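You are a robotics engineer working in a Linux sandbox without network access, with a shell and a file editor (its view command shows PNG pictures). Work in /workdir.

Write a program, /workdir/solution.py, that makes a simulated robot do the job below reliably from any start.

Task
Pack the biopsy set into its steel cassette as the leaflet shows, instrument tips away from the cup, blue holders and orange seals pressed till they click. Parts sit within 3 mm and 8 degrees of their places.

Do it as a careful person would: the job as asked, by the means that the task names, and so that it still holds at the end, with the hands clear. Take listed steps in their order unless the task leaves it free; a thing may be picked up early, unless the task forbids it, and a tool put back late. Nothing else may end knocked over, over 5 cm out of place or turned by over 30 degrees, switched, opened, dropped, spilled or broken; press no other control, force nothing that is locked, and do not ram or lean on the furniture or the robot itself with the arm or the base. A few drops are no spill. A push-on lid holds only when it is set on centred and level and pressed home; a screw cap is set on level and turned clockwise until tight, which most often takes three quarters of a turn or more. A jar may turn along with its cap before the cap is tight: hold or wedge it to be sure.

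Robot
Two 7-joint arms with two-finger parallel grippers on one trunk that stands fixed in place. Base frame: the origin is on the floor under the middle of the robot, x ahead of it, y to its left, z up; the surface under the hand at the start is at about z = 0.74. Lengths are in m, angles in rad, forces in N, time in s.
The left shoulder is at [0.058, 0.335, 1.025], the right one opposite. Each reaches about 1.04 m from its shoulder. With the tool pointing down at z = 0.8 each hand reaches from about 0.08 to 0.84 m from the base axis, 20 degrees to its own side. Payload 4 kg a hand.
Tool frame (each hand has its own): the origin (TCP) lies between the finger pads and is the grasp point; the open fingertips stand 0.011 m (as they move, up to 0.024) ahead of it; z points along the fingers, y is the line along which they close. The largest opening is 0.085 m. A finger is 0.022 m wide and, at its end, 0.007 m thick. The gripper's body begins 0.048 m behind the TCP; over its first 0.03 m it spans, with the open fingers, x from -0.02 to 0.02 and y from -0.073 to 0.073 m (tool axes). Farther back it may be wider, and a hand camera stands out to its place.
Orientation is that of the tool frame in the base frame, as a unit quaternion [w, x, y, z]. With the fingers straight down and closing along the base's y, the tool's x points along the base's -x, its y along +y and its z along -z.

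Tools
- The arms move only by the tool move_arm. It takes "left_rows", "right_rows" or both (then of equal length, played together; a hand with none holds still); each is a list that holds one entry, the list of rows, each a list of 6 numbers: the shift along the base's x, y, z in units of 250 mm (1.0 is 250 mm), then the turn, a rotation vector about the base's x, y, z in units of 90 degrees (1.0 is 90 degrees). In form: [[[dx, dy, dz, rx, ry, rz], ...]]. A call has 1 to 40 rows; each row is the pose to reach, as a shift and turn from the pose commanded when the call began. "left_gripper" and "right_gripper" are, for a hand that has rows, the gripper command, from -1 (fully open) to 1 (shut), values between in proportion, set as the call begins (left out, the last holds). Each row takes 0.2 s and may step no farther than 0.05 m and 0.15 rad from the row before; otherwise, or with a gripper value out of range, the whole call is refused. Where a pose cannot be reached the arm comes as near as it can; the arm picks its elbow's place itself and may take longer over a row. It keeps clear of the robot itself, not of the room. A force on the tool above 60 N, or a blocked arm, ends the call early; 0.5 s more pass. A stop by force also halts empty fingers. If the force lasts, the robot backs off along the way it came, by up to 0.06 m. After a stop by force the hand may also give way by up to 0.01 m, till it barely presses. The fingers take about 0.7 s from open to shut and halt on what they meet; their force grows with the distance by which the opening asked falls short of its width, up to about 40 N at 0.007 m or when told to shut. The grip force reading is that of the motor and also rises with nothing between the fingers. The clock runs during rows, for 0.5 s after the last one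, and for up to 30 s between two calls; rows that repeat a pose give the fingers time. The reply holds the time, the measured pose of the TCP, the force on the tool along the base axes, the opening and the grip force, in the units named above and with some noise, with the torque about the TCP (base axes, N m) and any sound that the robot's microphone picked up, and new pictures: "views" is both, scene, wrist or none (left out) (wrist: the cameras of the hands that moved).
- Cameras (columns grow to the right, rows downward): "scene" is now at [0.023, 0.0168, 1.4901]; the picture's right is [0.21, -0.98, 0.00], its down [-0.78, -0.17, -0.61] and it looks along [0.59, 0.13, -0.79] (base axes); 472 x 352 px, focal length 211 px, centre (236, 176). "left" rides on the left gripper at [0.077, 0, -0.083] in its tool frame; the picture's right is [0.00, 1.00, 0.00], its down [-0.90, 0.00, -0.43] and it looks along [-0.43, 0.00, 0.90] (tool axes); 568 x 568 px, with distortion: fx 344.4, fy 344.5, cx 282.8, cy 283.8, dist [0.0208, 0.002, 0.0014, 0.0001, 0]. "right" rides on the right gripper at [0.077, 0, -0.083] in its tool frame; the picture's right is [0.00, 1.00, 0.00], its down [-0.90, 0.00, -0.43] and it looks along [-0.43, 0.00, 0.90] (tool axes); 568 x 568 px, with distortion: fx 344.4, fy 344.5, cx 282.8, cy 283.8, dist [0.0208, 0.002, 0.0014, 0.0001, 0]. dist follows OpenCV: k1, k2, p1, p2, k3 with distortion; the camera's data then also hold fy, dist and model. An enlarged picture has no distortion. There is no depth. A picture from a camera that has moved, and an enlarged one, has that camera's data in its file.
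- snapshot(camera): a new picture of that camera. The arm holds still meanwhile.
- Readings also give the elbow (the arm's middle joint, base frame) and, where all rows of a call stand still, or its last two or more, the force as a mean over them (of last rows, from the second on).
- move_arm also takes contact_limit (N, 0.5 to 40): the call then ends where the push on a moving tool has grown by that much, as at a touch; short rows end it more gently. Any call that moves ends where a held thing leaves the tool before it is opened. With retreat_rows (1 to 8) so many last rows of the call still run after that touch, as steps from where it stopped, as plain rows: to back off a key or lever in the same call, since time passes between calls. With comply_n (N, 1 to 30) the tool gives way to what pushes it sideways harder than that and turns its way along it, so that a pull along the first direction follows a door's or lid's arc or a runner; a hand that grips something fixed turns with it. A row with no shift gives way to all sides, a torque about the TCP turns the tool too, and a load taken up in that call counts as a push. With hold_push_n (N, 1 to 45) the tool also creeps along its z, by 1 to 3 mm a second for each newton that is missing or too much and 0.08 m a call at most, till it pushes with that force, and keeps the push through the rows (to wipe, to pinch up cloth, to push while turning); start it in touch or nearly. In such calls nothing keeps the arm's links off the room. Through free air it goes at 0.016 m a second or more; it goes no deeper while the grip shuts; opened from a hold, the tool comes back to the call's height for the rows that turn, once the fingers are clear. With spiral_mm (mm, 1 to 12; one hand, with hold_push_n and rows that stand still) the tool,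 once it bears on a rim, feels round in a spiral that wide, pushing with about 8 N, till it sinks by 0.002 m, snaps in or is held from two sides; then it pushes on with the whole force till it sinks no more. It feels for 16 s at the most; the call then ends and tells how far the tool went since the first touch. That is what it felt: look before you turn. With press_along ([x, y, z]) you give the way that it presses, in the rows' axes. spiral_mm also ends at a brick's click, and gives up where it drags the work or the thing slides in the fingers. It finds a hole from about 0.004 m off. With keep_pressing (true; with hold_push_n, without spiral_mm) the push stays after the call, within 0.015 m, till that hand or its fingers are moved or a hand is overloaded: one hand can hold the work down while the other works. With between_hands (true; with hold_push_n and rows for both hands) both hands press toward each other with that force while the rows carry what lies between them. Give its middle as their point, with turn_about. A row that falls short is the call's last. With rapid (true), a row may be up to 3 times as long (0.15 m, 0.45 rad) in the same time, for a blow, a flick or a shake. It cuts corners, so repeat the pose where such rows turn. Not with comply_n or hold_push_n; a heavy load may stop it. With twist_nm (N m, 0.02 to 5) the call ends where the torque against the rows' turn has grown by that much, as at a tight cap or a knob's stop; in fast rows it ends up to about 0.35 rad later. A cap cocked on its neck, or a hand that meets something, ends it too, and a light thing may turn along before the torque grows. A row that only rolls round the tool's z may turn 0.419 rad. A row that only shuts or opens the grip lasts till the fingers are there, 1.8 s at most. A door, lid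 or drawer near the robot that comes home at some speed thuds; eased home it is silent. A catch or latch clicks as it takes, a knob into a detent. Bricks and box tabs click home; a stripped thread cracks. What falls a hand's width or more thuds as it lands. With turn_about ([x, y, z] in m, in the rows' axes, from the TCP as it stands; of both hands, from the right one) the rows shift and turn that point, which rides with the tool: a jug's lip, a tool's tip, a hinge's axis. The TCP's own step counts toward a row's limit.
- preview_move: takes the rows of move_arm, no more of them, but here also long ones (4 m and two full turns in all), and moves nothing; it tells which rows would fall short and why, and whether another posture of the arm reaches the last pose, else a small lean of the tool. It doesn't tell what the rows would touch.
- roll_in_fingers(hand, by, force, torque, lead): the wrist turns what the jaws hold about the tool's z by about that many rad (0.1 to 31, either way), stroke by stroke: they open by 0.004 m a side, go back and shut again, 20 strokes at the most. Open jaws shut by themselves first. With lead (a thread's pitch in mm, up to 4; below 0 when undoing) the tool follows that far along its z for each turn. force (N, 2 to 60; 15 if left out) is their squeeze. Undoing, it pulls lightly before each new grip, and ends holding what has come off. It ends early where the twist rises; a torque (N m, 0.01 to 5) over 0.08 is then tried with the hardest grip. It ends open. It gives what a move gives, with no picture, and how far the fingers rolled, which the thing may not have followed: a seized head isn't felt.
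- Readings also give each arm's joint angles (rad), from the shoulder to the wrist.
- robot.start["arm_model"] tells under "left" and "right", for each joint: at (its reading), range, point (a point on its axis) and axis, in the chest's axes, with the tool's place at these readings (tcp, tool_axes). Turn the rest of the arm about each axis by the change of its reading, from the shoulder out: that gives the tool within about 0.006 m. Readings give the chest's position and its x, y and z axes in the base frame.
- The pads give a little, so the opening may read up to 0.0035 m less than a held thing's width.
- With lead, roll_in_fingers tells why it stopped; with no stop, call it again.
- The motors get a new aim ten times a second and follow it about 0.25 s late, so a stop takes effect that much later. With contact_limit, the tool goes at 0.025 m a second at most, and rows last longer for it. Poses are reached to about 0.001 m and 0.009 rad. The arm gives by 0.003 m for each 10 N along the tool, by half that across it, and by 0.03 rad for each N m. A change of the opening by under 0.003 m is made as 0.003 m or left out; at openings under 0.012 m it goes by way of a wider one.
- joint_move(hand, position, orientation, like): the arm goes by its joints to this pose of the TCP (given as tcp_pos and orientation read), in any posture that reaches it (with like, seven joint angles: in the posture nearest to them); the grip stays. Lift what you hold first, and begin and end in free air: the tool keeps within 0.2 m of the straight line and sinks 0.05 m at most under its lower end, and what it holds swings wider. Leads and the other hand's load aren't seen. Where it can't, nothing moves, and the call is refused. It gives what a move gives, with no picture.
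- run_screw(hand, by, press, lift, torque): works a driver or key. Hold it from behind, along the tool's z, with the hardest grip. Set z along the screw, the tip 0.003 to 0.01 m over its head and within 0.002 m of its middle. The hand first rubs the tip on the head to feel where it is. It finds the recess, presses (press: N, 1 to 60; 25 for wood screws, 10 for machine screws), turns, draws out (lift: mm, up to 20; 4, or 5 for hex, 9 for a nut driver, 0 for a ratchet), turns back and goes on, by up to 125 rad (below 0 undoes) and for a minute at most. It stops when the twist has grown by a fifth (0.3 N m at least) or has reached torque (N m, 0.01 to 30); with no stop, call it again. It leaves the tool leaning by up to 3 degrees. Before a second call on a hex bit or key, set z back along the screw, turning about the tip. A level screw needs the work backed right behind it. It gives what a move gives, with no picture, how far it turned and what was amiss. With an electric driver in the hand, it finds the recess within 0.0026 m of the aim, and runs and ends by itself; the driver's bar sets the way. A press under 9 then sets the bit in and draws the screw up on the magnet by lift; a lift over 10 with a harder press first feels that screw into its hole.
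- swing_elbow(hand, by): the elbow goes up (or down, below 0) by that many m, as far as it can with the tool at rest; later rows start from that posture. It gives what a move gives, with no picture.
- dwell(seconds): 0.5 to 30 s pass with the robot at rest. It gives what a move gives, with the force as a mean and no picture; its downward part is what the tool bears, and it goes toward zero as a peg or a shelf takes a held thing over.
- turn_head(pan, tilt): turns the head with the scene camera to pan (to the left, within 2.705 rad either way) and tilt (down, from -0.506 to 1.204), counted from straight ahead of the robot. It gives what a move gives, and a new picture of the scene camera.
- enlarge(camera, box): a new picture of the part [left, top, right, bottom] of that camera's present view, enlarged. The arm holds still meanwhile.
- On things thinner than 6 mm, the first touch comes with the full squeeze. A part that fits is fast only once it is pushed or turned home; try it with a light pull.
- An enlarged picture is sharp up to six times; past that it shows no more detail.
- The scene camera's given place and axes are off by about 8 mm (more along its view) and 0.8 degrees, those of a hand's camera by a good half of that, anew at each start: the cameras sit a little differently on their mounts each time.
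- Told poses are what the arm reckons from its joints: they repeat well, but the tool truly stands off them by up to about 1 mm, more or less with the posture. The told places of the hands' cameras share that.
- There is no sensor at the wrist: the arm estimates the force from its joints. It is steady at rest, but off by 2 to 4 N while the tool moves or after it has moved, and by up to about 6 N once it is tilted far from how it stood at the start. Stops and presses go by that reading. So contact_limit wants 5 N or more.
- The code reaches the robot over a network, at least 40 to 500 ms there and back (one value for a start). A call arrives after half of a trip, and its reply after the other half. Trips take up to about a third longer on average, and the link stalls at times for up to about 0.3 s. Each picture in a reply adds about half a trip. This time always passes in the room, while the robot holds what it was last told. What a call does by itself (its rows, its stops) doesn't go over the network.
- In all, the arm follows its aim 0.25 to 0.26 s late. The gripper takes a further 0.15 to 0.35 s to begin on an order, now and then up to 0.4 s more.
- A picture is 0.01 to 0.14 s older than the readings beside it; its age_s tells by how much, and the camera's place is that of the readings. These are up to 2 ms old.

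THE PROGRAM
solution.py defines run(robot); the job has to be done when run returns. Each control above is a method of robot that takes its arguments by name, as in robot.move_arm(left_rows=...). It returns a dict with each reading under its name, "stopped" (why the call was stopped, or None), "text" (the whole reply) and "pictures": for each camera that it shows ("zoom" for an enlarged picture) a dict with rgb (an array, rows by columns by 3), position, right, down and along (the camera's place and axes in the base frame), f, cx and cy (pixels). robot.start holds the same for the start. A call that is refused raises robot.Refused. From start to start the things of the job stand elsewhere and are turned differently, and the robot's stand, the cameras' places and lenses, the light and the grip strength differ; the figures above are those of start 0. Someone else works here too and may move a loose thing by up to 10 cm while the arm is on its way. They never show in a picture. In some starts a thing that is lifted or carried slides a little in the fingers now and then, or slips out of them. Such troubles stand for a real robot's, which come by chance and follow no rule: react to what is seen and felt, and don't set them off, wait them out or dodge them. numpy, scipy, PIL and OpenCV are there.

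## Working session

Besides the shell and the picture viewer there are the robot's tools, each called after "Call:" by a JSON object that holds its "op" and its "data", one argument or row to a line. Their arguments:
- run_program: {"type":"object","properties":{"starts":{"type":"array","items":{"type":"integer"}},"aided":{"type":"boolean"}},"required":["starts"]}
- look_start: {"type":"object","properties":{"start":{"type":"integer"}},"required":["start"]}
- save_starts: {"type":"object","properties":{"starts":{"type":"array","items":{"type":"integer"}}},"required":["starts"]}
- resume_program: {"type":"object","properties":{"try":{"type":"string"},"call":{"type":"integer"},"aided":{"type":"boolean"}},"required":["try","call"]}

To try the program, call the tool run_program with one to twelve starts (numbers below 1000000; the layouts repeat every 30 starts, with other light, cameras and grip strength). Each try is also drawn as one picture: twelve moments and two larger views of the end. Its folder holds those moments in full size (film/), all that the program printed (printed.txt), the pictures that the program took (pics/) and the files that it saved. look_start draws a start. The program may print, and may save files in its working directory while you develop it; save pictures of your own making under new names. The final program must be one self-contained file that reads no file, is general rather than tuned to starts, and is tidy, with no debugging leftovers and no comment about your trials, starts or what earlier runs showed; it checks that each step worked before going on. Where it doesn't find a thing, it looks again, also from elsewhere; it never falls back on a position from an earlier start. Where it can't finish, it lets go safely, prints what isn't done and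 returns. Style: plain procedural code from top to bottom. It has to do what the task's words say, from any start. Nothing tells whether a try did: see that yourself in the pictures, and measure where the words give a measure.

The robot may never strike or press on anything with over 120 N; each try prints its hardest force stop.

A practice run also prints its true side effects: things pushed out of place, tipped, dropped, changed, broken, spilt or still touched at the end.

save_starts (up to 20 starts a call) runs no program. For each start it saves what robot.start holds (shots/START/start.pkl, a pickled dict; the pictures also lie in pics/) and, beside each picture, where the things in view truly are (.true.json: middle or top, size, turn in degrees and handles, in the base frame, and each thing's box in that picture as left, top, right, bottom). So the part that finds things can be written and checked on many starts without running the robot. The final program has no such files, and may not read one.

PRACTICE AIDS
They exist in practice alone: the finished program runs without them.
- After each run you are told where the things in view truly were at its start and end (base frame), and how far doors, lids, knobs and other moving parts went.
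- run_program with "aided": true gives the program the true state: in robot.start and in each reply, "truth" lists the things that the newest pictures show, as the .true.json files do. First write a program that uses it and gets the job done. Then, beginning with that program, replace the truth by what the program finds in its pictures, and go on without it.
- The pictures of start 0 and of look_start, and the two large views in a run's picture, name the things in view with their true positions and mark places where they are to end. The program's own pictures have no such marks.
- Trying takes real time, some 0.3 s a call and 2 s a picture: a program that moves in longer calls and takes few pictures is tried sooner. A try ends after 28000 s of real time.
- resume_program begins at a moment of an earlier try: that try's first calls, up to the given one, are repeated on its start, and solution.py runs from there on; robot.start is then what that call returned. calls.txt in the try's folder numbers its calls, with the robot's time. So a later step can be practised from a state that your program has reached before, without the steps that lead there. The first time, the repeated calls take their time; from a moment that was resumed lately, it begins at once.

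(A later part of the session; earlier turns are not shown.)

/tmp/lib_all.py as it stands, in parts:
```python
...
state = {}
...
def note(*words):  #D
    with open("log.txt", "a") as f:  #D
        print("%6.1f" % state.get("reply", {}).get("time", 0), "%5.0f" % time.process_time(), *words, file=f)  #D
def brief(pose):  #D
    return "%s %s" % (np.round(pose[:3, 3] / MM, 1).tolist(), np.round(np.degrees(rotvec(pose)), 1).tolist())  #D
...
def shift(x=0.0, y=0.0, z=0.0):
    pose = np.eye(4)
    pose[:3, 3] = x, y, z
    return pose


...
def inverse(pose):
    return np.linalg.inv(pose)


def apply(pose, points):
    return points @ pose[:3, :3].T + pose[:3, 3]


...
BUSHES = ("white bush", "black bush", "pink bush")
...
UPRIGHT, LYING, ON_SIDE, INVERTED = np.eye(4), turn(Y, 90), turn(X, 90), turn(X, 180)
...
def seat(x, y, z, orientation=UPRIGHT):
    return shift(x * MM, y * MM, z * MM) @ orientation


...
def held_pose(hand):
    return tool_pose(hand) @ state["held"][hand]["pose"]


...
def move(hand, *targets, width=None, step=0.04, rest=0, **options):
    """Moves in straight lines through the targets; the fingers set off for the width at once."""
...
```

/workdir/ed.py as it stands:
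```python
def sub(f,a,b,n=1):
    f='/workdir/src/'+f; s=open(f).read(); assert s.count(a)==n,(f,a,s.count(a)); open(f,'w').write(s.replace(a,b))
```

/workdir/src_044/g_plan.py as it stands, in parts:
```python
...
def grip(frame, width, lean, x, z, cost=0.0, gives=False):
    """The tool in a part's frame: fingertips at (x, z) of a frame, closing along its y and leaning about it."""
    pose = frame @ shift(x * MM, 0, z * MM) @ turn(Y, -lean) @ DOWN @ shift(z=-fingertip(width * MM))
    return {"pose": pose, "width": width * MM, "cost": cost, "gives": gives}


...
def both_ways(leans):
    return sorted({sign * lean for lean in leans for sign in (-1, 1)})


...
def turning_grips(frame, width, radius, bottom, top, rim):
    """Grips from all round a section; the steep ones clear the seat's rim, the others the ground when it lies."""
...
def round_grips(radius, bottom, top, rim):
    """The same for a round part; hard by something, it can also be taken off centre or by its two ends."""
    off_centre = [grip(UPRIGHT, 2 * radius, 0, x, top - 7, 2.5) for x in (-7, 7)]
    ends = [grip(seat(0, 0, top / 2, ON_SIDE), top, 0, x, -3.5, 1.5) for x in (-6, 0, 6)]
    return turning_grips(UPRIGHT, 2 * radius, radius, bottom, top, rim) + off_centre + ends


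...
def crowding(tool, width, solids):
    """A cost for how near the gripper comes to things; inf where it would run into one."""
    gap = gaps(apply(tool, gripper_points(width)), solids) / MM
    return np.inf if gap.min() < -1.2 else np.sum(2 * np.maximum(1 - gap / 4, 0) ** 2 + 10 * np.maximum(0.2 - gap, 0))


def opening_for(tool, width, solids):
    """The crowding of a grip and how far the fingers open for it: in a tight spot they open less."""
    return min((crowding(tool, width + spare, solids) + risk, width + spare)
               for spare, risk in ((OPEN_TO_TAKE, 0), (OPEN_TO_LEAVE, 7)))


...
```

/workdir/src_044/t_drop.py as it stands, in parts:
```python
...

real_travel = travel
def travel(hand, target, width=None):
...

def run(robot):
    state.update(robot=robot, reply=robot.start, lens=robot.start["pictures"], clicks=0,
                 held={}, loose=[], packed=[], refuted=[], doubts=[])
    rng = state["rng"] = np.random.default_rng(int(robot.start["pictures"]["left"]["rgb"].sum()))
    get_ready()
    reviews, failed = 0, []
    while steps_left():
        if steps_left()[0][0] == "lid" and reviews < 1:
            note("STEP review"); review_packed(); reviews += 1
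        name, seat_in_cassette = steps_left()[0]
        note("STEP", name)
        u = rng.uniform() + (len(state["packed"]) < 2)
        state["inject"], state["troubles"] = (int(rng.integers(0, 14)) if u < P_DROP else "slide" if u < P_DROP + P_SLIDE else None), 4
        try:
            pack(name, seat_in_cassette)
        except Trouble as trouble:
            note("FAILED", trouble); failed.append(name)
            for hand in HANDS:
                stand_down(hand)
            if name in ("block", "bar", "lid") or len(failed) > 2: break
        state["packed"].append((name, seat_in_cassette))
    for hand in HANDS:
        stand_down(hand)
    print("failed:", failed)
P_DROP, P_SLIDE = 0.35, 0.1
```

```bash
cd /workdir && python3 - <<'EOF'
from ed import sub
sub('g_plan.py','''    """The same for a round part; hard by something, it can also be taken off centre or by its two ends."""
    off_centre = [grip(UPRIGHT, 2 * radius, 0, x, top - 7, 2.5) for x in (-7, 7)]
    ends = [grip(seat(0, 0, top / 2, ON_SIDE), top, 0, x, -3.5, 1.5) for x in (-6, 0, 6)]
    return turning_grips(UPRIGHT, 2 * radius, radius, bottom, top, rim) + off_centre + ends
''','''    """The same for a round part; hard by something, it can also be taken off centre, shallow or by its two ends."""
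    off_centre = [grip(UPRIGHT, 2 * radius, lean, x, top - 7, 2.5 + abs(lean) / 30)
                  for x in (-7, 7) for lean in both_ways((0, 15, 30))]
    shallow = [grip(UPRIGHT, 2 * radius, lean, -2 * np.sign(lean), z, 3)
               for z in (top - 18, top - 7, top + 4) for lean in both_ways((80, 90, 100))]
    ends = [grip(seat(0, 0, top / 2, ON_SIDE), top, 0, x, z, cost) for x in (-6, 0, 6)
            for z, cost in ((-3.5, 1.5), (0, 3))]
    return turning_grips(UPRIGHT, 2 * radius, radius, bottom, top, rim) + off_centre + shallow + ends
''')
sub('g_plan.py','''    """The crowding of a grip and how far the fingers open for it: in a tight spot they open less."""
''','''    """The crowding of a grip and how far the fingers open for it: in a tight spot they open less."""
    if crowding(tool, width, solids) == np.inf:
        return np.inf, width
''')
EOF
time python3 mc2.py B 12 "white bush,pink bush,vial" ; awk '{print $NF}' /tmp/mc_B.txt | sort | uniq -c; grep -v 'OK$' /tmp/mc_B.txt | grep -v pink | cut -c10-
```

```text
     24 NOPLAN
     83 OK
     37 TIGHT
198 white bush 1 rest1 [-54, -50] yaw -80 t2 NOPLAN
198 white bush 5 rest1 [-25, -31] yaw -177 t2 NOPLAN
198 white bush 6 rest1 [-44, -63] yaw -87 t2 NOPLAN
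198 white bush 7 rest1 [-28, -23] yaw 2 t2 left g56 stops 6 open 4 gap -0.6 closed -0.9 TIGHT
198 white bush 8 rest1 [31, -24] yaw 19 t2 NOPLAN
198 white bush 9 rest1 [-2, -108] yaw 2 t2 NOPLAN
198 white bush 10 rest2 [-41, -28] yaw 0 t1 NOPLAN
198 vial 1 rest1 [-54, -50] yaw -80 t2 NOPLAN
198 vial 5 rest1 [-25, -31] yaw -177 t1 NOPLAN
198 vial 6 rest1 [-44, -63] yaw -87 t2 left g38 stops 4 open 4 gap -0.5 closed -0.0 TIGHT
198 vial 7 rest1 [-57, -58] yaw -177 t2 left g34 stops 4 open 4 gap 0.2 closed 1.1 TIGHT
198 vial 8 rest1 [31, -24] yaw 19 t1 NOPLAN
198 vial 10 rest2 [-41, -28] yaw 0 t1 right g22 stops 4 open 4 gap -1.1 closed -0.3 TIGHT
192 white bush 1000 rest1 [-41, -49] yaw -125 t2 right g41 stops 6 open 8 gap 0.3 closed 0.2 TIGHT
192 white bush 1001 rest1 [-41, -28] yaw 83 t2 right g39 stops 6 open 8 gap -0.4 closed -0.6 TIGHT
192 white bush 1002 rest1 [-53, -27] yaw 145 t2 NOPLAN
192 white bush 1010 rest0 [49, -37] yaw 0 t1 right g13 stops 2 open 8 gap 0.3 closed 2.7 TIGHT
192 vial 1002 rest1 [-53, -27] yaw 145 t2 NOPLAN
194 white bush 2001 rest1 [-48, -40] yaw 78 t2 left g48 stops 6 open 8 gap 0.1 closed 0.1 TIGHT
194 white bush 2004 rest1 [-47, -51] yaw -60 t2 left g37 stops 6 open 4 gap -1.0 closed 0.3 TIGHT
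194 white bush 2005 rest1 [-43, -32] yaw -22 t2 left g50 stops 6 open 4 gap -0.4 closed -0.5 TIGHT
194 white bush 2006 rest1 [-50, -43] yaw -148 t2 left g42 stops 6 open 8 gap 0.1 closed 1.0 TIGHT
194 white bush 2007 rest1 [-56, -44] yaw 81 t2 NOPLAN
194 white bush 2010 rest0 [48, -105] yaw 0 t2 left g28 stops 2 open 8 gap -0.0 closed 3.3 TIGHT
194 vial 2001 rest1 [-48, -40] yaw 78 t2 left g48 stops 4 open 8 gap -0.1 closed 2.0 TIGHT
194 vial 2004 rest1 [-47, -51] yaw -60 t2 NOPLAN
194 vial 2005 rest1 [-43, -59] yaw -34 t2 left g44 stops 4 open 4 gap -1.2 closed -0.7 TIGHT
194 vial 2008 rest1 [26, -26] yaw 5 t2 left g56 stops 4 open 8 gap 0.1 closed 1.4 TIGHT
194 vial 2010 rest0 [48, -105] yaw 0 t2 left g28 stops 2 open 8 gap -0.1 closed 2.3 TIGHT
194 vial 2011 rest1 [57, -24] yaw 76 t2 NOPLAN
190 white bush 3000 rest1 [-28, -28] yaw 18 t2 right g55 stops 6 open 4 gap -1.1 closed -1.1 TIGHT
190 white bush 3004 rest1 [-48, -62] yaw -131 t2 right g34 stops 6 open 4 gap -0.2 closed -0.5 TIGHT
190 white bush 3007 rest1 [-54, -46] yaw 109 t2 NOPLAN
190 white bush 3008 rest1 [-61, -37] yaw -172 t2 right g35 stops 6 open 4 gap -0.0 closed 0.2 TIGHT
190 white bush 3009 rest1 [-31, -35] yaw 12 t2 right g38 stops 6 open 8 gap -1.2 closed -0.9 TIGHT
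190 vial 3000 rest1 [-28, -28] yaw 18 t2 NOPLAN
190 vial 3007 rest1 [-3, -27] yaw 110 t2 right g34 stops 4 open 8 gap -0.0 closed -0.0 TIGHT
190 vial 3008 rest1 [-61, -37] yaw -172 t2 right g35 stops 4 open 4 gap -0.3 closed 1.6 TIGHT
190 vial 3009 rest1 [-30, -24] yaw 60 t2 NOPLAN
real	1m54.804s
user	3m39.982s
sys	0m4.085s
```

```bash
cd /workdir && python3 - <<'EOF'
s=open('src/t_drop.py').read()
a=s.index('real_travel = travel'); b=s.index('def run(robot)')
s=s[:a]+'''real_insert = insert
def insert(hand, seat_in_cassette):
    if state.get("inject"):
        state["inject"] = None
        rng, held = state["rng"], state["held"][hand]
        tool = state["cassette"] @ seat_in_cassette @ inverse(held["pose"])
        spot = apply(state["cassette"], np.array([rng.uniform(-0.055, 0.02), rng.uniform(-0.105, -0.04), 0.045]))
        tool = shift(*(spot - (state["cassette"] @ seat_in_cassette)[:3, 3])) @ tool
        travel(hand, tool)
        note("INJECT drop", brief(inverse(state["cassette"]) @ held_pose(hand)))
        state["held"].pop(hand)
        move(hand, width=held["width"] + 0.012)
        state["held"][hand] = held
        move(hand, width=0)
    return real_insert(hand, seat_in_cassette)


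'''+s[b:]
s=s.replace('''        u = rng.uniform() + (len(state["packed"]) < 2)
        state["inject"], state["troubles"] = (int(rng.integers(0, 14)) if u < P_DROP else "slide" if u < P_DROP + P_SLIDE else None), 4
''','''        if name == "cup": break
        state["inject"], state["troubles"] = name in BUSHES + ("vial",), 4
''')
open('src/t_drop2.py','w').write(s)
EOF
./build.sh t_drop2.py
```

```text
1862 solution.py
```

Call:
{"op": "run_program", "data": {
  "starts": [228,197,199,210,211,212,213,214,215,216,217,218],
  "aided": true
}}

```text
start 228: the program ran to its end; ended at 2518 s after 983 calls; force stops 0; side effects: none; picture: runs/045_start228/film.png
truly, at the start (base frame, m): ball probe middle [0.618, 0.254, 0.765], turned 180.0 degrees; blunt obturator middle [0.618, 0.322, 0.765], turned 180.0 degrees; tissue tamper middle [0.618, 0.22, 0.765], turned 180.0 degrees; depth gauge middle [0.617, 0.289, 0.765], turned -180.0 degrees; white guide bush middle [0.749, -0.173, 0.762], turned 79.0 degrees; black guide bush middle [0.715, -0.249, 0.754], turned -70.0 degrees; pink guide bush middle [0.499, -0.223, 0.746], turned -103.0 degrees; small steel cup middle [0.503, -0.163, 0.759], turned 72.0 degrees; steam indicator vial middle [0.59, -0.193, 0.764], turned -145.0 degrees; cassette lid middle [0.602, 0.05, 0.766], turned -90.0 degrees; notched silicone bar middle [0.79, 0.367, 0.751], turned 90.0 degrees; notched silicone bar middle [0.651, 0.447, 0.746], turned 163.0 degrees; silicone guide block middle [0.782, -0.216, 0.755], turned 2.0 degrees; tamper seal middle [0.786, -0.308, 0.748], turned -119.0 degrees; tamper seal middle [0.498, 0.066, 0.748], turned 84.0 degrees; biopsy set board middle [0.685, 0.05, 0.755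], turned -90.0 degrees
truly, at the end (base frame, m): ball probe middle [0.721, 0.092, 0.769], turned -90.0 degrees; blunt obturator middle [0.751, 0.093, 0.769], turned -90.0 degrees; tissue tamper middle [0.782, 0.094, 0.769], turned -90.0 degrees; depth gauge middle [0.81, 0.094, 0.769], turned -90.0 degrees; white guide bush middle [0.82, 0.024, 0.76], turned 13.0 degrees; black guide bush middle [0.743, -0.035, 0.771], turned -158.0 degrees; small steel cup middle [0.502, -0.163, 0.758], turned 73.0 degrees; steam indicator vial middle [0.746, 0.0, 0.768], turned -76.0 degrees; cassette lid middle [0.602, 0.05, 0.766], turned -90.0 degrees; notched silicone bar middle [0.766, 0.044, 0.764], turned 90.0 degrees; notched silicone bar middle [0.766, 0.128, 0.764], turned 90.0 degrees; silicone guide block middle [0.742, -0.036, 0.76], turned -90.0 degrees; tamper seal middle [0.498, 0.066, 0.748], turned 84.0 degrees
Mishap with the white bush: it slipped out of the fingers
Mishap with the white bush: the fingers missed it
Mishap with the white bush: the fingers missed it
Mishap with the white bush: it is nowhere to be seen
Mishap with the white bush: the fingers missed it
Mishap with the white bush: the fingers missed it
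Mishap with the black bush: it slipped out of the fingers
Mishap with the pink bush: it has slid in the fingers
Mishap with the pink bush: it slipped out of the fingers
Mishap with the pink bush: no grip reaches it
Mishap with the pink bush: it is nowhere to be seen
Mishap with the pink bush: no grip reaches it
Mishap with the pink bush: no grip reaches it
Mishap with the vial: it slipped out of the fingers
failed: ['white bush', 'pink bush']

start 197: the program ran to its end; ended at 1387 s after 682 calls; force stops 0; side effects: none; picture: runs/045_start197/film.png
truly, at the start (base frame, m): ball probe middle [0.468, 0.204, 0.765], turned 180.0 degrees; blunt obturator middle [0.468, 0.272, 0.765], turned 180.0 degrees; tissue tamper middle [0.468, 0.17, 0.765], turned 180.0 degrees; depth gauge middle [0.467, 0.239, 0.765], turned -180.0 degrees; white guide bush middle [0.584, -0.229, 0.762], turned 77.0 degrees; black guide bush middle [0.56, -0.265, 0.762], turned -90.0 degrees; pink guide bush middle [0.642, -0.169, 0.762], turned -61.0 degrees; small steel cup middle [0.522, -0.378, 0.754], turned -37.0 degrees; steam indicator vial middle [0.348, -0.206, 0.756], turned -151.0 degrees; cassette lid middle [0.452, 0.0, 0.766], turned -90.0 degrees; notched silicone bar middle [0.658, 0.273, 0.754], turned -152.0 degrees; notched silicone bar middle [0.625, 0.2, 0.759], turned -90.0 degrees; silicone guide block middle [0.665, -0.285, 0.755], turned 6.0 degrees; tamper seal middle [0.392, -0.335, 0.748], turned -72.0 degrees; tamper seal middle [0.714, -0.304, 0.748], turned 49.0 degrees; biopsy set board middle [0.535, 0.0, 0.755], turned -90.0 degrees
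truly, at the end (base frame, m): ball probe middle [0.57, 0.043, 0.769], turned -91.0 degrees; blunt obturator middle [0.6, 0.043, 0.769], turned -90.0 degrees; tissue tamper middle [0.63, 0.043, 0.769], turned -90.0 degrees; depth gauge middle [0.66, 0.043, 0.769], turned -90.0 degrees; white guide bush middle [0.566, -0.086, 0.771], turned 23.0 degrees; black guide bush middle [0.591, -0.086, 0.771], turned -38.0 degrees; pink guide bush middle [0.625, -0.108, 0.758], turned -89.0 degrees; small steel cup middle [0.522, -0.378, 0.754], turned -37.0 degrees; steam indicator vial middle [0.595, -0.05, 0.768], turned -141.0 degrees; cassette lid middle [0.452, 0.0, 0.766], turned -90.0 degrees; notched silicone bar middle [0.615, 0.078, 0.764], turned 90.0 degrees; notched silicone bar middle [0.615, -0.006, 0.764], turned -90.0 degrees; silicone guide block middle [0.591, -0.086, 0.76], turned 90.0 degrees; tamper seal middle [0.392, -0.335, 0.748], turned -72.0 degrees
Mishap with the white bush: it slipped out of the fingers
Mishap with the black bush: it slipped out of the fingers
Mishap with the pink bush: it slipped out of the fingers
Mishap with the pink bush: no grip reaches it
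Mishap with the pink bush: no grip reaches it
Mishap with the pink bush: no grip reaches it
Mishap with the pink bush: no grip reaches it
Mishap with the pink bush: no grip reaches it
Mishap with the vial: it slipped out of the fingers
failed: ['pink bush']

start 199: the program ran to its end; ended at 2534 s after 1104 calls; force stops 0; side effects: none; picture: runs/045_start199/film.png
truly, at the start (base frame, m): ball probe middle [0.518, 0.204, 0.765], turned 180.0 degrees; blunt obturator middle [0.518, 0.272, 0.765], turned 180.0 degrees; tissue tamper middle [0.518, 0.17, 0.765], turned 180.0 degrees; depth gauge middle [0.517, 0.239, 0.765], turned -180.0 degrees; white guide bush middle [0.61, -0.225, 0.762], turned -90.0 degrees; black guide bush middle [0.61, -0.265, 0.762], turned -90.0 degrees; pink guide bush middle [0.755, -0.391, 0.754], turned 130.0 degrees; small steel cup middle [0.735, -0.341, 0.754], turned -18.0 degrees; steam indicator vial middle [0.386, 0.084, 0.756], turned 76.0 degrees; cassette lid middle [0.502, 0.0, 0.766], turned -90.0 degrees; notched silicone bar middle [0.765, 0.263, 0.753], turned 0.0 degrees; notched silicone bar middle [0.547, 0.362, 0.746], turned 58.0 degrees; silicone guide block middle [0.678, -0.227, 0.755], turned 126.0 degrees; tamper seal middle [0.423, -0.321, 0.748], turned -82.0 degrees; tamper seal middle [0.645, -0.334, 0.748], turned 141.0 degrees; biopsy set board middle [0.585, 0.0, 0.755], turned -90.0 degrees
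truly, at the end (base frame, m): ball probe middle [0.62, 0.045, 0.769], turned -90.0 degrees; blunt obturator middle [0.65, 0.043, 0.769], turned -90.0 degrees; tissue tamper middle [0.68, 0.044, 0.769], turned -90.0 degrees; depth gauge middle [0.711, 0.043, 0.769], turned -90.0 degrees; white guide bush middle [0.617, -0.086, 0.771], turned -115.0 degrees; black guide bush middle [0.69, -0.102, 0.766], turned -138.0 degrees; pink guide bush middle [0.644, -0.108, 0.758], turned -86.0 degrees; small steel cup middle [0.735, -0.341, 0.754], turned -18.0 degrees; steam indicator vial middle [0.645, -0.049, 0.768], turned -40.0 degrees; cassette lid middle [0.502, 0.0, 0.766], turned -90.0 degrees; notched silicone bar middle [0.665, -0.006, 0.764], turned 90.0 degrees; notched silicone bar middle [0.665, 0.078, 0.764], turned 90.0 degrees; silicone guide block middle [0.641, -0.086, 0.76], turned 90.0 degrees; tamper seal middle [0.423, -0.321, 0.748], turned -82.0 degrees
Mishap with the red probe: it is not in its place
Mishap with the white bush: it slipped out of the fingers
Mishap with the black bush: it slipped out of the fingers
Mishap with the black bush: no grip reaches it
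Mishap with the black bush: it is nowhere to be seen
Mishap with the black bush: no grip reaches it
Mishap with the black bush: it is nowhere to be seen
Mishap with the black bush: no grip reaches it
Mishap with the pink bush: it slipped out of the fingers
Mishap with the pink bush: no grip reaches it
Mishap with the pink bush: no grip reaches it
Mishap with the pink bush: it is no longer there
Mishap with the pink bush: it is nowhere to be seen
Mishap with the pink bush: no grip reaches it
Mishap with the vial: it slipped out of the fingers
Mishap with the vial: the fingers missed it
failed: ['black bush', 'pink bush']

start 210: the program ran to its end; ended at 3758 s after 1497 calls; force stops 0; side effects: none; picture: runs/045_start210/film.png
truly, at the start (base frame, m): ball probe middle [0.568, 0.304, 0.765], turned 180.0 degrees; blunt obturator middle [0.568, 0.372, 0.765], turned 180.0 degrees; tissue tamper middle [0.568, 0.27, 0.765], turned 180.0 degrees; depth gauge middle [0.567, 0.339, 0.765], turned -180.0 degrees; white guide bush middle [0.698, -0.125, 0.762], turned -74.0 degrees; black guide bush middle [0.688, -0.179, 0.762], turned -104.0 degrees; pink guide bush middle [0.44, -0.068, 0.754], turned -98.0 degrees; small steel cup middle [0.536, -0.139, 0.762], turned -21.0 degrees; steam indicator vial middle [0.555, -0.226, 0.756], turned 132.0 degrees; cassette lid middle [0.552, 0.1, 0.766], turned -90.0 degrees; notched silicone bar middle [0.585, 0.497, 0.746], turned -177.0 degrees; notched silicone bar middle [0.703, 0.387, 0.754], turned -51.0 degrees; silicone guide block middle [0.772, -0.184, 0.755], turned -132.0 degrees; tamper seal middle [0.477, -0.087, 0.756], turned 2.0 degrees; tamper seal middle [0.618, -0.276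, 0.748], turned 166.0 degrees; biopsy set board middle [0.635, 0.1, 0.755], turned -90.0 degrees
truly, at the end (base frame, m): ball probe middle [0.67, 0.145, 0.769], turned -90.0 degrees; blunt obturator middle [0.701, 0.143, 0.769], turned -90.0 degrees; tissue tamper middle [0.73, 0.144, 0.769], turned -90.0 degrees; depth gauge middle [0.761, 0.144, 0.769], turned -90.0 degrees; white guide bush middle [0.715, -0.008, 0.766], turned 108.0 degrees; black guide bush middle [0.692, 0.015, 0.771], turned 112.0 degrees; pink guide bush middle [0.749, -0.008, 0.758], turned 99.0 degrees; small steel cup middle [0.536, -0.139, 0.762], turned -21.0 degrees; steam indicator vial middle [0.745, 0.077, 0.76], turned 93.0 degrees; cassette lid middle [0.552, 0.1, 0.766], turned -90.0 degrees; notched silicone bar middle [0.716, 0.094, 0.764], turned 90.0 degrees; notched silicone bar middle [0.716, 0.178, 0.764], turned 90.0 degrees; silicone guide block middle [0.692, 0.014, 0.76], turned -90.0 degrees; tamper seal middle [0.501, -0.106, 0.756], turned -13.0 degrees
Mishap with the white bush: it slipped out of the fingers
Mishap with the white bush: it is nowhere to be seen
Mishap with the white bush: it is nowhere to be seen
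Mishap with the white bush: it is nowhere to be seen
Mishap with the white bush: it is nowhere to be seen
Mishap with the white bush: it is nowhere to be seen
Mishap with the black bush: it slipped out of the fingers
Mishap with the pink bush: it slipped out of the fingers
Mishap with the pink bush: no grip reaches it
Mishap with the pink bush: it is nowhere to be seen
Mishap with the pink bush: no grip reaches it
Mishap with the pink bush: it is nowhere to be seen
Mishap with the pink bush: no grip reaches it
Mishap with the vial: it slipped out of the fingers
Mishap with the vial: no grip reaches it
Mishap with the vial: no grip reaches it
Mishap with the vial: no grip reaches it
Mishap with the vial: no grip reaches it
Mishap with the vial: no grip reaches it
failed: ['white bush', 'pink bush', 'vial']

start 211: the program crashed; ended at 825 s after 408 calls; force stops 0; side effects: none; picture: runs/045_start211/film.png
truly, at the start (base frame, m): ball probe middle [0.518, 0.204, 0.765], turned 180.0 degrees; blunt obturator middle [0.518, 0.272, 0.765], turned 180.0 degrees; tissue tamper middle [0.518, 0.17, 0.765], turned 180.0 degrees; depth gauge middle [0.517, 0.239, 0.765], turned -180.0 degrees; white guide bush middle [0.637, -0.269, 0.762], turned -70.0 degrees; black guide bush middle [0.698, -0.305, 0.746], turned 3.0 degrees; pink guide bush middle [0.388, 0.012, 0.754], turned 171.0 degrees; small steel cup middle [0.645, -0.189, 0.762], turned -73.0 degrees; steam indicator vial middle [0.469, -0.241, 0.764], turned 176.0 degrees; cassette lid middle [0.502, 0.0, 0.766], turned -90.0 degrees; notched silicone bar middle [0.407, 0.241, 0.752], turned 180.0 degrees; notched silicone bar middle [0.689, 0.246, 0.754], turned 140.0 degrees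; silicone guide block middle [0.695, -0.255, 0.755], turned -90.0 degrees; tamper seal middle [0.834, -0.301, 0.748], turned -116.0 degrees; tamper seal middle [0.531, -0.271, 0.756], turned -179.0 degrees; biopsy set board middle [0.585, 0.0, 0.755], turned -90.0 degrees
truly, at the end (base frame, m): ball probe middle [0.619, 0.043, 0.769], turned -90.0 degrees; blunt obturator middle [0.649, 0.043, 0.769], turned -90.0 degrees; tissue tamper middle [0.679, 0.043, 0.769], turned -90.0 degrees; depth gauge middle [0.71, 0.043, 0.769], turned -90.0 degrees; pink guide bush middle [0.388, 0.012, 0.754], turned 171.0 degrees; small steel cup middle [0.645, -0.189, 0.762], turned -73.0 degrees; cassette lid middle [0.502, 0.0, 0.766], turned -90.0 degrees; notched silicone bar middle [0.664, 0.077, 0.764], turned -90.0 degrees; notched silicone bar middle [0.664, -0.007, 0.764], turned 90.0 degrees; silicone guide block middle [0.64, -0.087, 0.76], turned -90.0 degrees; biopsy set board middle [0.585, 0.0, 0.755], turned -90.0 degrees; instrument cassette middle [0.664, -0.001, 0.775], turned -90.0 degrees
Mishap with the block: the fingers missed it
Mishap with the white bush: it slipped out of the fingers
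Mishap with the white bush: the fingers missed it
Traceback (most recent call last):
  File "solution.py", line 1852, in run
    pack(name, seat_in_cassette)
    ~~~~^^^^^^^^^^^^^^^^^^^^^^^^
  File "solution.py", line 1756, in pack
    if not stops and not (part and make_room(part)):
                                   ~~~~~~~~~^^^^^^
  File "solution.py", line 1731, in make_room
    stops = neighbour and plan(neighbour["name"], None, neighbour)
                          ~~~~^^^^^^^^^^^^^^^^^^^^^^^^^^^^^^^^^^^^
  File "solution.py", line 1378, in plan
    cost[:, HANDS.index(hand), number] += 1
    ~~~~^^^^^^^^^^^^^^^^^^^^^^^^^^^^^^
IndexError: index 33 is out of bounds for axis 2 with size 22

start 212: the program ran to its end; ended at 4928 s after 1875 calls; force stops 1, the hardest at 61 N; side effects: none; picture: runs/045_start212/film.png
truly, at the start (base frame, m): ball probe middle [0.518, 0.254, 0.765], turned 180.0 degrees; blunt obturator middle [0.518, 0.322, 0.765], turned 180.0 degrees; tissue tamper middle [0.518, 0.22, 0.765], turned 180.0 degrees; depth gauge middle [0.517, 0.289, 0.765], turned -180.0 degrees; white guide bush middle [0.61, -0.175, 0.762], turned -90.0 degrees; black guide bush middle [0.571, -0.251, 0.754], turned -171.0 degrees; pink guide bush middle [0.492, -0.274, 0.754], turned -139.0 degrees; small steel cup middle [0.835, -0.27, 0.754], turned 22.0 degrees; steam indicator vial middle [0.753, -0.218, 0.764], turned 77.0 degrees; cassette lid middle [0.502, 0.05, 0.766], turned -90.0 degrees; notched silicone bar middle [0.629, 0.365, 0.752], turned 90.0 degrees; notched silicone bar middle [0.495, 0.462, 0.746], turned -69.0 degrees; silicone guide block middle [0.695, -0.205, 0.755], turned -90.0 degrees; tamper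 seal middle [0.399, -0.072, 0.748], turned -176.0 degrees; tamper seal middle [0.465, -0.33, 0.748], turned 138.0 degrees; biopsy set board middle [0.585, 0.05, 0.755], turned -90.0 degrees
truly, at the end (base frame, m): ball probe middle [0.667, 0.025, 0.775], turned -85.0 degrees; blunt obturator middle [0.697, 0.029, 0.775], turned -85.0 degrees; tissue tamper middle [0.727, 0.031, 0.775], turned -85.0 degrees; depth gauge middle [0.756, 0.036, 0.775], turned -85.0 degrees; white guide bush middle [0.685, -0.125, 0.767], turned -92.0 degrees; pink guide bush middle [0.493, -0.275, 0.746], turned -117.0 degrees; small steel cup middle [0.844, -0.27, 0.754], turned 20.0 degrees; steam indicator vial middle [0.84, -0.236, 0.747], turned -55.0 degrees; cassette lid middle [0.555, -0.028, 0.773], turned -85.0 degrees; notched silicone bar middle [0.709, 0.064, 0.768], turned -85.0 degrees; notched silicone bar middle [0.716, -0.02, 0.77], turned 95.0 degrees; silicone guide block middle [0.699, -0.102, 0.768], turned -85.0 degrees; tamper seal middle [0.399, -0.072, 0.748], turned -176.0 degrees; tamper seal middle [0.465, -0.33, 0.748], turned 138.0 degrees
Mishap with the block: it slipped out of the fingers
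Mishap with the white bush: it slipped out of the fingers
Mishap with the white bush: it is no longer there
Mishap with the white bush: it slipped out of the fingers
Mishap with the white bush: the fingers missed it
Mishap with the white bush: the fingers missed it
Mishap with the white bush: stopped while lining up
Mishap with the black bush: it is nowhere to be seen
Mishap with the black bush: it is nowhere to be seen
Mishap with the black bush: it is nowhere to be seen
Mishap with the black bush: it is nowhere to be seen
Mishap with the black bush: it is nowhere to be seen
Mishap with the black bush: it is nowhere to be seen
Mishap with the pink bush: it is nowhere to be seen
Mishap with the pink bush: it is nowhere to be seen
Mishap with the pink bush: it is nowhere to be seen
Mishap with the pink bush: it is nowhere to be seen
Mishap with the pink bush: it is nowhere to be seen
Mishap with the pink bush: it is nowhere to be seen
failed: ['white bush', 'black bush', 'pink bush']

start 213: the program ran to its end; ended at 1382 s after 723 calls; force stops 0; side effects: none; picture: runs/045_start213/film.png
truly, at the start (base frame, m): ball probe middle [0.518, 0.204, 0.765], turned 180.0 degrees; blunt obturator middle [0.518, 0.272, 0.765], turned 180.0 degrees; tissue tamper middle [0.518, 0.17, 0.765], turned 180.0 degrees; depth gauge middle [0.517, 0.239, 0.765], turned -180.0 degrees; white guide bush middle [0.655, -0.22, 0.762], turned -35.0 degrees; black guide bush middle [0.69, -0.297, 0.754], turned 59.0 degrees; pink guide bush middle [0.404, -0.171, 0.754], turned -131.0 degrees; small steel cup middle [0.723, -0.177, 0.762], turned 75.0 degrees; steam indicator vial middle [0.4, -0.026, 0.756], turned -43.0 degrees; cassette lid middle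 [0.502, 0.0, 0.766], turned -90.0 degrees; notched silicone bar middle [0.389, 0.154, 0.746], turned -8.0 degrees; notched silicone bar middle [0.657, 0.301, 0.753], turned 90.0 degrees; silicone guide block middle [0.695, -0.255, 0.755], turned -90.0 degrees; tamper seal middle [0.545, -0.33, 0.748], turned 43.0 degrees; tamper seal middle [0.565, -0.379, 0.748], turned 127.0 degrees; biopsy set board middle [0.585, 0.0, 0.755], turned -90.0 degrees
truly, at the end (base frame, m): ball probe middle [0.62, 0.043, 0.769], turned -89.0 degrees; blunt obturator middle [0.651, 0.043, 0.769], turned -90.0 degrees; tissue tamper middle [0.68, 0.043, 0.769], turned -90.0 degrees; depth gauge middle [0.71, 0.043, 0.769], turned -90.0 degrees; white guide bush middle [0.617, -0.086, 0.771], turned -87.0 degrees; black guide bush middle [0.608, -0.047, 0.758], turned -16.0 degrees; small steel cup middle [0.723, -0.177, 0.762], turned 75.0 degrees; steam indicator vial middle [0.621, -0.057, 0.762], turned -17.0 degrees; cassette lid middle [0.635, 0.402, 0.75], turned 0.0 degrees; notched silicone bar middle [0.666, 0.077, 0.764], turned 90.0 degrees; notched silicone bar middle [0.666, -0.007, 0.764], turned -90.0 degrees; silicone guide block middle [0.642, -0.087, 0.76], turned -90.0 degrees; tamper seal middle [0.545, -0.33, 0.748], turned 43.0 degrees; tamper seal middle [0.565, -0.379, 0.748], turned 127.0 degrees
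Mishap with the white bush: it slipped out of the fingers
Mishap with the black bush: it slipped out of the fingers
Mishap with the black bush: no grip reaches it
Mishap with the black bush: no grip reaches it
Mishap with the black bush: no grip reaches it
Mishap with the black bush: no grip reaches it
Mishap with the black bush: no grip reaches it
Mishap with the pink bush: it slipped out of the fingers
Mishap with the pink bush: no grip reaches it
Mishap with the pink bush: no grip reaches it
Mishap with the pink bush: no grip reaches it
Mishap with the pink bush: no grip reaches it
Mishap with the pink bush: no grip reaches it
Mishap with the vial: it slipped out of the fingers
Mishap with the vial: the fingers missed it
Mishap with the vial: the fingers missed it
Mishap with the vial: the fingers missed it
Mishap with the vial: it is no longer there
Mishap with the vial: the fingers missed it
failed: ['black bush', 'pink bush', 'vial']

start 214: the program ran to its end; ended at 1410 s after 746 calls; force stops 0; side effects: none; picture: runs/045_start214/film.png
truly, at the start (base frame, m): ball probe middle [0.568, 0.254, 0.765], turned 180.0 degrees; blunt obturator middle [0.568, 0.322, 0.765], turned 180.0 degrees; tissue tamper middle [0.568, 0.22, 0.765], turned 180.0 degrees; depth gauge middle [0.567, 0.289, 0.765], turned -180.0 degrees; white guide bush middle [0.66, -0.175, 0.762], turned -90.0 degrees; black guide bush middle [0.675, -0.231, 0.762], turned 171.0 degrees; pink guide bush middle [0.566, -0.312, 0.754], turned -18.0 degrees; small steel cup middle [0.862, -0.29, 0.754], turned 47.0 degrees; steam indicator vial middle [0.448, 0.056, 0.756], turned 50.0 degrees; cassette lid middle [0.552, 0.05, 0.766], turned -90.0 degrees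; notched silicone bar middle [0.572, 0.425, 0.746], turned -6.0 degrees; notched silicone bar middle [0.784, 0.424, 0.746], turned -34.0 degrees; silicone guide block middle [0.745, -0.205, 0.755], turned -90.0 degrees; tamper seal middle [0.438, 0.175, 0.748], turned -148.0 degrees; tamper seal middle [0.434, -0.144, 0.748], turned -118.0 degrees; biopsy set board middle [0.635, 0.05, 0.755], turned -90.0 degrees
truly, at the end (base frame, m): ball probe middle [0.67, 0.094, 0.769], turned -90.0 degrees; blunt obturator middle [0.699, 0.094, 0.769], turned -90.0 degrees; tissue tamper middle [0.73, 0.095, 0.769], turned -90.0 degrees; depth gauge middle [0.76, 0.094, 0.769], turned -90.0 degrees; white guide bush middle [0.665, -0.035, 0.771], turned -23.0 degrees; black guide bush middle [0.69, -0.035, 0.771], turned 172.0 degrees; pink guide bush middle [0.715, -0.036, 0.771], turned -83.0 degrees; small steel cup middle [0.862, -0.29, 0.754], turned 47.0 degrees; steam indicator vial middle [0.695, 0.0, 0.768], turned -151.0 degrees; cassette lid middle [0.552, 0.05, 0.766], turned -90.0 degrees; notched silicone bar middle [0.715, 0.128, 0.764], turned 90.0 degrees; notched silicone bar middle [0.715, 0.044, 0.764], turned 90.0 degrees; silicone guide block middle [0.69, -0.036, 0.76], turned -90.0 degrees; tamper seal middle [0.438, 0.175, 0.748], turned -148.0 degrees
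Mishap with the white bush: it slipped out of the fingers
Mishap with the white bush: it slipped out of the fingers
Mishap with the black bush: it slipped out of the fingers
Mishap with the pink bush: it slipped out of the fingers
Mishap with the pink bush: the fingers missed it
Mishap with the vial: it slipped out of the fingers
failed: []

start 215: the program ran to its end; ended at 1592 s after 833 calls; force stops 0; side effects: none; picture: runs/045_start215/film.png
truly, at the start (base frame, m): ball probe middle [0.568, 0.154, 0.765], turned 180.0 degrees; blunt obturator middle [0.568, 0.222, 0.765], turned 180.0 degrees; tissue tamper middle [0.568, 0.12, 0.765], turned 180.0 degrees; depth gauge middle [0.567, 0.189, 0.765], turned -180.0 degrees; white guide bush middle [0.69, -0.337, 0.762], turned -84.0 degrees; black guide bush middle [0.66, -0.315, 0.762], turned -90.0 degrees; pink guide bush middle [0.669, -0.397, 0.754], turned 132.0 degrees; small steel cup middle [0.555, -0.423, 0.754], turned -179.0 degrees; steam indicator vial middle [0.451, -0.183, 0.756], turned -163.0 degrees; cassette lid middle [0.552, -0.05, 0.766], turned -90.0 degrees; notched silicone bar middle [0.628, 0.343, 0.746], turned -17.0 degrees; notched silicone bar middle [0.833, 0.28, 0.746], turned 102.0 degrees; silicone guide block middle [0.745, -0.305, 0.755], turned -90.0 degrees; tamper seal middle [0.692, -0.438, 0.748], turned -162.0 degrees; tamper seal middle [0.473, -0.357, 0.748], turned 148.0 degrees; biopsy set board middle [0.635, -0.05, 0.755], turned -90.0 degrees
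truly, at the end (base frame, m): ball probe middle [0.67, -0.006, 0.769], turned -90.0 degrees; blunt obturator middle [0.7, -0.007, 0.769], turned -90.0 degrees; tissue tamper middle [0.73, -0.007, 0.769], turned -91.0 degrees; depth gauge middle [0.759, -0.005, 0.769], turned -90.0 degrees; white guide bush middle [0.665, -0.136, 0.771], turned -66.0 degrees; black guide bush middle [0.72, -0.115, 0.758], turned -91.0 degrees; pink guide bush middle [0.716, -0.136, 0.771], turned 38.0 degrees; small steel cup middle [0.555, -0.423, 0.754], turned -179.0 degrees; steam indicator vial middle [0.694, -0.099, 0.768], turned 146.0 degrees; cassette lid middle [0.552, -0.05, 0.766], turned -90.0 degrees; notched silicone bar middle [0.715, 0.028, 0.764], turned 90.0 degrees; notched silicone bar middle [0.715, -0.056, 0.764], turned -90.0 degrees; silicone guide block middle [0.69, -0.136, 0.76], turned -90.0 degrees; tamper seal middle [0.473, -0.357, 0.748], turned 148.0 degrees
Mishap with the bar: it has slid in the fingers
Mishap with the white bush: it slipped out of the fingers
Mishap with the black bush: it slipped out of the fingers
Mishap with the black bush: the fingers missed it
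Mishap with the black bush: no grip reaches it
Mishap with the black bush: no grip reaches it
Mishap with the black bush: no grip reaches it
Mishap with the black bush: no grip reaches it
Mishap with the pink bush: it slipped out of the fingers
Mishap with the pink bush: it is nowhere to be seen
Mishap with the vial: it slipped out of the fingers
failed: ['black bush']

start 216: the program ran to its end; ended at 1572 s after 785 calls; force stops 0; side effects: none; picture: runs/045_start216/film.png
truly, at the start (base frame, m): ball probe middle [0.468, 0.104, 0.765], turned 180.0 degrees; blunt obturator middle [0.468, 0.172, 0.765], turned 180.0 degrees; tissue tamper middle [0.468, 0.07, 0.765], turned 180.0 degrees; depth gauge middle [0.467, 0.139, 0.765], turned -180.0 degrees; white guide bush middle [0.56, -0.325, 0.762], turned -90.0 degrees; black guide bush middle [0.56, -0.365, 0.762], turned -90.0 degrees; pink guide bush middle [0.668, -0.459, 0.754], turned -77.0 degrees; small steel cup middle [0.443, -0.499, 0.754], turned -86.0 degrees; steam indicator vial middle [0.716, -0.221, 0.756], turned -80.0 degrees; cassette lid middle [0.452, -0.1, 0.766], turned -90.0 degrees; notched silicone bar middle [0.659, 0.107, 0.754], turned -51.0 degrees; notched silicone bar middle [0.426, 0.284, 0.746], turned 26.0 degrees; silicone guide block middle [0.645, -0.355, 0.755], turned -90.0 degrees; tamper seal middle [0.588, -0.469, 0.748], turned -125.0 degrees; instrument cassette middle [0.615, -0.1, 0.775], turned -90.0 degrees; biopsy set board middle [0.535, -0.1, 0.755], turned -90.0 degrees
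truly, at the end (base frame, m): ball probe middle [0.57, -0.055, 0.769], turned -90.0 degrees; blunt obturator middle [0.599, -0.057, 0.769], turned -90.0 degrees; tissue tamper middle [0.63, -0.056, 0.769], turned -90.0 degrees; depth gauge middle [0.66, -0.056, 0.769], turned -90.0 degrees; white guide bush middle [0.566, -0.185, 0.771], turned -68.0 degrees; black guide bush middle [0.591, -0.185, 0.771], turned -8.0 degrees; pink guide bush middle [0.561, -0.155, 0.758], turned -11.0 degrees; small steel cup middle [0.443, -0.499, 0.754], turned -86.0 degrees; steam indicator vial middle [0.595, -0.15, 0.768], turned 28.0 degrees; cassette lid middle [0.452, -0.1, 0.766], turned -90.0 degrees; notched silicone bar middle [0.615, -0.106, 0.764], turned 90.0 degrees; notched silicone bar middle [0.615, -0.022, 0.764], turned 90.0 degrees; silicone guide block middle [0.591, -0.186, 0.76], turned -90.0 degrees; tamper seal middle [0.342, -0.371, 0.749], turned -94.0 degrees
Mishap with the white bush: it slipped out of the fingers
Mishap with the white bush: the fingers missed it
Mishap with the white bush: the fingers missed it
Mishap with the black bush: it slipped out of the fingers
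Mishap with the pink bush: it slipped out of the fingers
Mishap with the pink bush: the fingers missed it
Mishap with the pink bush: the fingers missed it
Mishap with the pink bush: the fingers missed it
Mishap with the pink bush: the fingers missed it
Mishap with the pink bush: the fingers missed it
Mishap with the vial: it slipped out of the fingers
failed: ['pink bush']

start 217: the program crashed; ended at 1112 s after 526 calls; force stops 0; side effects: none; picture: runs/045_start217/film.png
truly, at the start (base frame, m): ball probe middle [0.568, 0.304, 0.765], turned 180.0 degrees; blunt obturator middle [0.568, 0.372, 0.765], turned 180.0 degrees; tissue tamper middle [0.568, 0.27, 0.765], turned 180.0 degrees; depth gauge middle [0.567, 0.339, 0.765], turned -180.0 degrees; white guide bush middle [0.66, -0.125, 0.762], turned -90.0 degrees; black guide bush middle [0.66, -0.165, 0.762], turned -90.0 degrees; pink guide bush middle [0.897, -0.194, 0.754], turned -115.0 degrees; small steel cup middle [0.789, -0.245, 0.754], turned 119.0 degrees; steam indicator vial middle [0.693, -0.294, 0.756], turned -24.0 degrees; cassette lid middle [0.552, 0.1, 0.766], turned -90.0 degrees; notched silicone bar middle [0.72, 0.418, 0.751], turned 90.0 degrees; notched silicone bar middle [0.725, 0.3, 0.759], turned -90.0 degrees; silicone guide block middle [0.745, -0.155, 0.755], turned -90.0 degrees; tamper seal middle [0.523, -0.177, 0.756], turned -159.0 degrees; tamper seal middle [0.71, -0.12, 0.756], turned 83.0 degrees; biopsy set board middle [0.635, 0.1, 0.755], turned -90.0 degrees
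truly, at the end (base frame, m): ball probe middle [0.67, 0.143, 0.769], turned -90.0 degrees; blunt obturator middle [0.7, 0.143, 0.769], turned -90.0 degrees; tissue tamper middle [0.73, 0.143, 0.769], turned -90.0 degrees; depth gauge middle [0.761, 0.143, 0.769], turned -90.0 degrees; white guide bush middle [0.666, 0.014, 0.771], turned -68.0 degrees; pink guide bush middle [0.897, -0.194, 0.754], turned -115.0 degrees; small steel cup middle [0.789, -0.245, 0.754], turned 119.0 degrees; cassette lid middle [0.552, 0.1, 0.766], turned -90.0 degrees; notched silicone bar middle [0.716, 0.178, 0.764], turned -90.0 degrees; notched silicone bar middle [0.715, 0.094, 0.764], turned -90.0 degrees; silicone guide block middle [0.691, 0.014, 0.76], turned -90.0 degrees; tamper seal middle [0.71, -0.12, 0.756], turned 83.0 degrees; biopsy set board middle [0.635, 0.1, 0.755], turned -90.0 degrees; instrument cassette middle [0.715, 0.1, 0.775], turned -90.0 degrees
Mishap with the bar: it is no longer there
Mishap with the white bush: it slipped out of the fingers
Mishap with the black bush: it slipped out of the fingers
Mishap with the black bush: the fingers missed it
Traceback (most recent call last):
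  File "solution.py", line 1852, in run
    pack(name, seat_in_cassette)
    ~~~~^^^^^^^^^^^^^^^^^^^^^^^^
  File "solution.py", line 1756, in pack
    if not stops and not (part and make_room(part)):
                                   ~~~~~~~~~^^^^^^
  File "solution.py", line 1731, in make_room
    stops = neighbour and plan(neighbour["name"], None, neighbour)
                          ~~~~^^^^^^^^^^^^^^^^^^^^^^^^^^^^^^^^^^^^
  File "solution.py", line 1378, in plan
    cost[:, HANDS.index(hand), number] += 1
    ~~~~^^^^^^^^^^^^^^^^^^^^^^^^^^^^^^
IndexError: index 34 is out of bounds for axis 2 with size 22

start 218: the program ran to its end; ended at 1317 s after 641 calls; force stops 0; side effects: none; picture: runs/045_start218/film.png
truly, at the start (base frame, m): ball probe middle [0.568, 0.204, 0.765], turned 180.0 degrees; blunt obturator middle [0.568, 0.272, 0.765], turned 180.0 degrees; tissue tamper middle [0.568, 0.17, 0.765], turned 180.0 degrees; depth gauge middle [0.567, 0.239, 0.765], turned -180.0 degrees; white guide bush middle [0.66, -0.225, 0.762], turned -90.0 degrees; black guide bush middle [0.677, -0.286, 0.762], turned 125.0 degrees; pink guide bush middle [0.499, -0.32, 0.754], turned -31.0 degrees; small steel cup middle [0.709, -0.388, 0.754], turned 168.0 degrees; steam indicator vial middle [0.833, -0.303, 0.756], turned -50.0 degrees; cassette lid middle [0.552, 0.0, 0.766], turned -90.0 degrees; notched silicone bar middle [0.751, 0.213, 0.754], turned -107.0 degrees; notched silicone bar middle [0.711, 0.37, 0.746], turned 25.0 degrees; silicone guide block middle [0.739, -0.231, 0.755], turned -94.0 degrees; tamper seal middle [0.447, -0.132, 0.748], turned 15.0 degrees; tamper seal middle [0.499, -0.277, 0.756], turned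 -155.0 degrees; biopsy set board middle [0.635, 0.0, 0.755], turned -90.0 degrees
truly, at the end (base frame, m): ball probe middle [0.669, 0.043, 0.769], turned -90.0 degrees; blunt obturator middle [0.701, 0.043, 0.769], turned -90.0 degrees; tissue tamper middle [0.73, 0.044, 0.769], turned -91.0 degrees; depth gauge middle [0.76, 0.043, 0.769], turned -91.0 degrees; white guide bush middle [0.665, -0.086, 0.771], turned -161.0 degrees; black guide bush middle [0.691, -0.086, 0.771], turned 127.0 degrees; pink guide bush middle [0.715, -0.086, 0.771], turned 34.0 degrees; small steel cup middle [0.709, -0.388, 0.754], turned 168.0 degrees; steam indicator vial middle [0.695, -0.05, 0.768], turned -48.0 degrees; cassette lid middle [0.552, 0.0, 0.766], turned -90.0 degrees; notched silicone bar middle [0.715, -0.006, 0.764], turned 90.0 degrees; notched silicone bar middle [0.715, 0.078, 0.764], turned 89.0 degrees; silicone guide block middle [0.69, -0.086, 0.76], turned -90.0 degrees; tamper seal middle [0.499, -0.277, 0.756], turned -155.0 degrees
Mishap with the white bush: it slipped out of the fingers
Mishap with the black bush: it slipped out of the fingers
Mishap with the pink bush: it slipped out of the fingers
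Mishap with the vial: it slipped out of the fingers
failed: []
```

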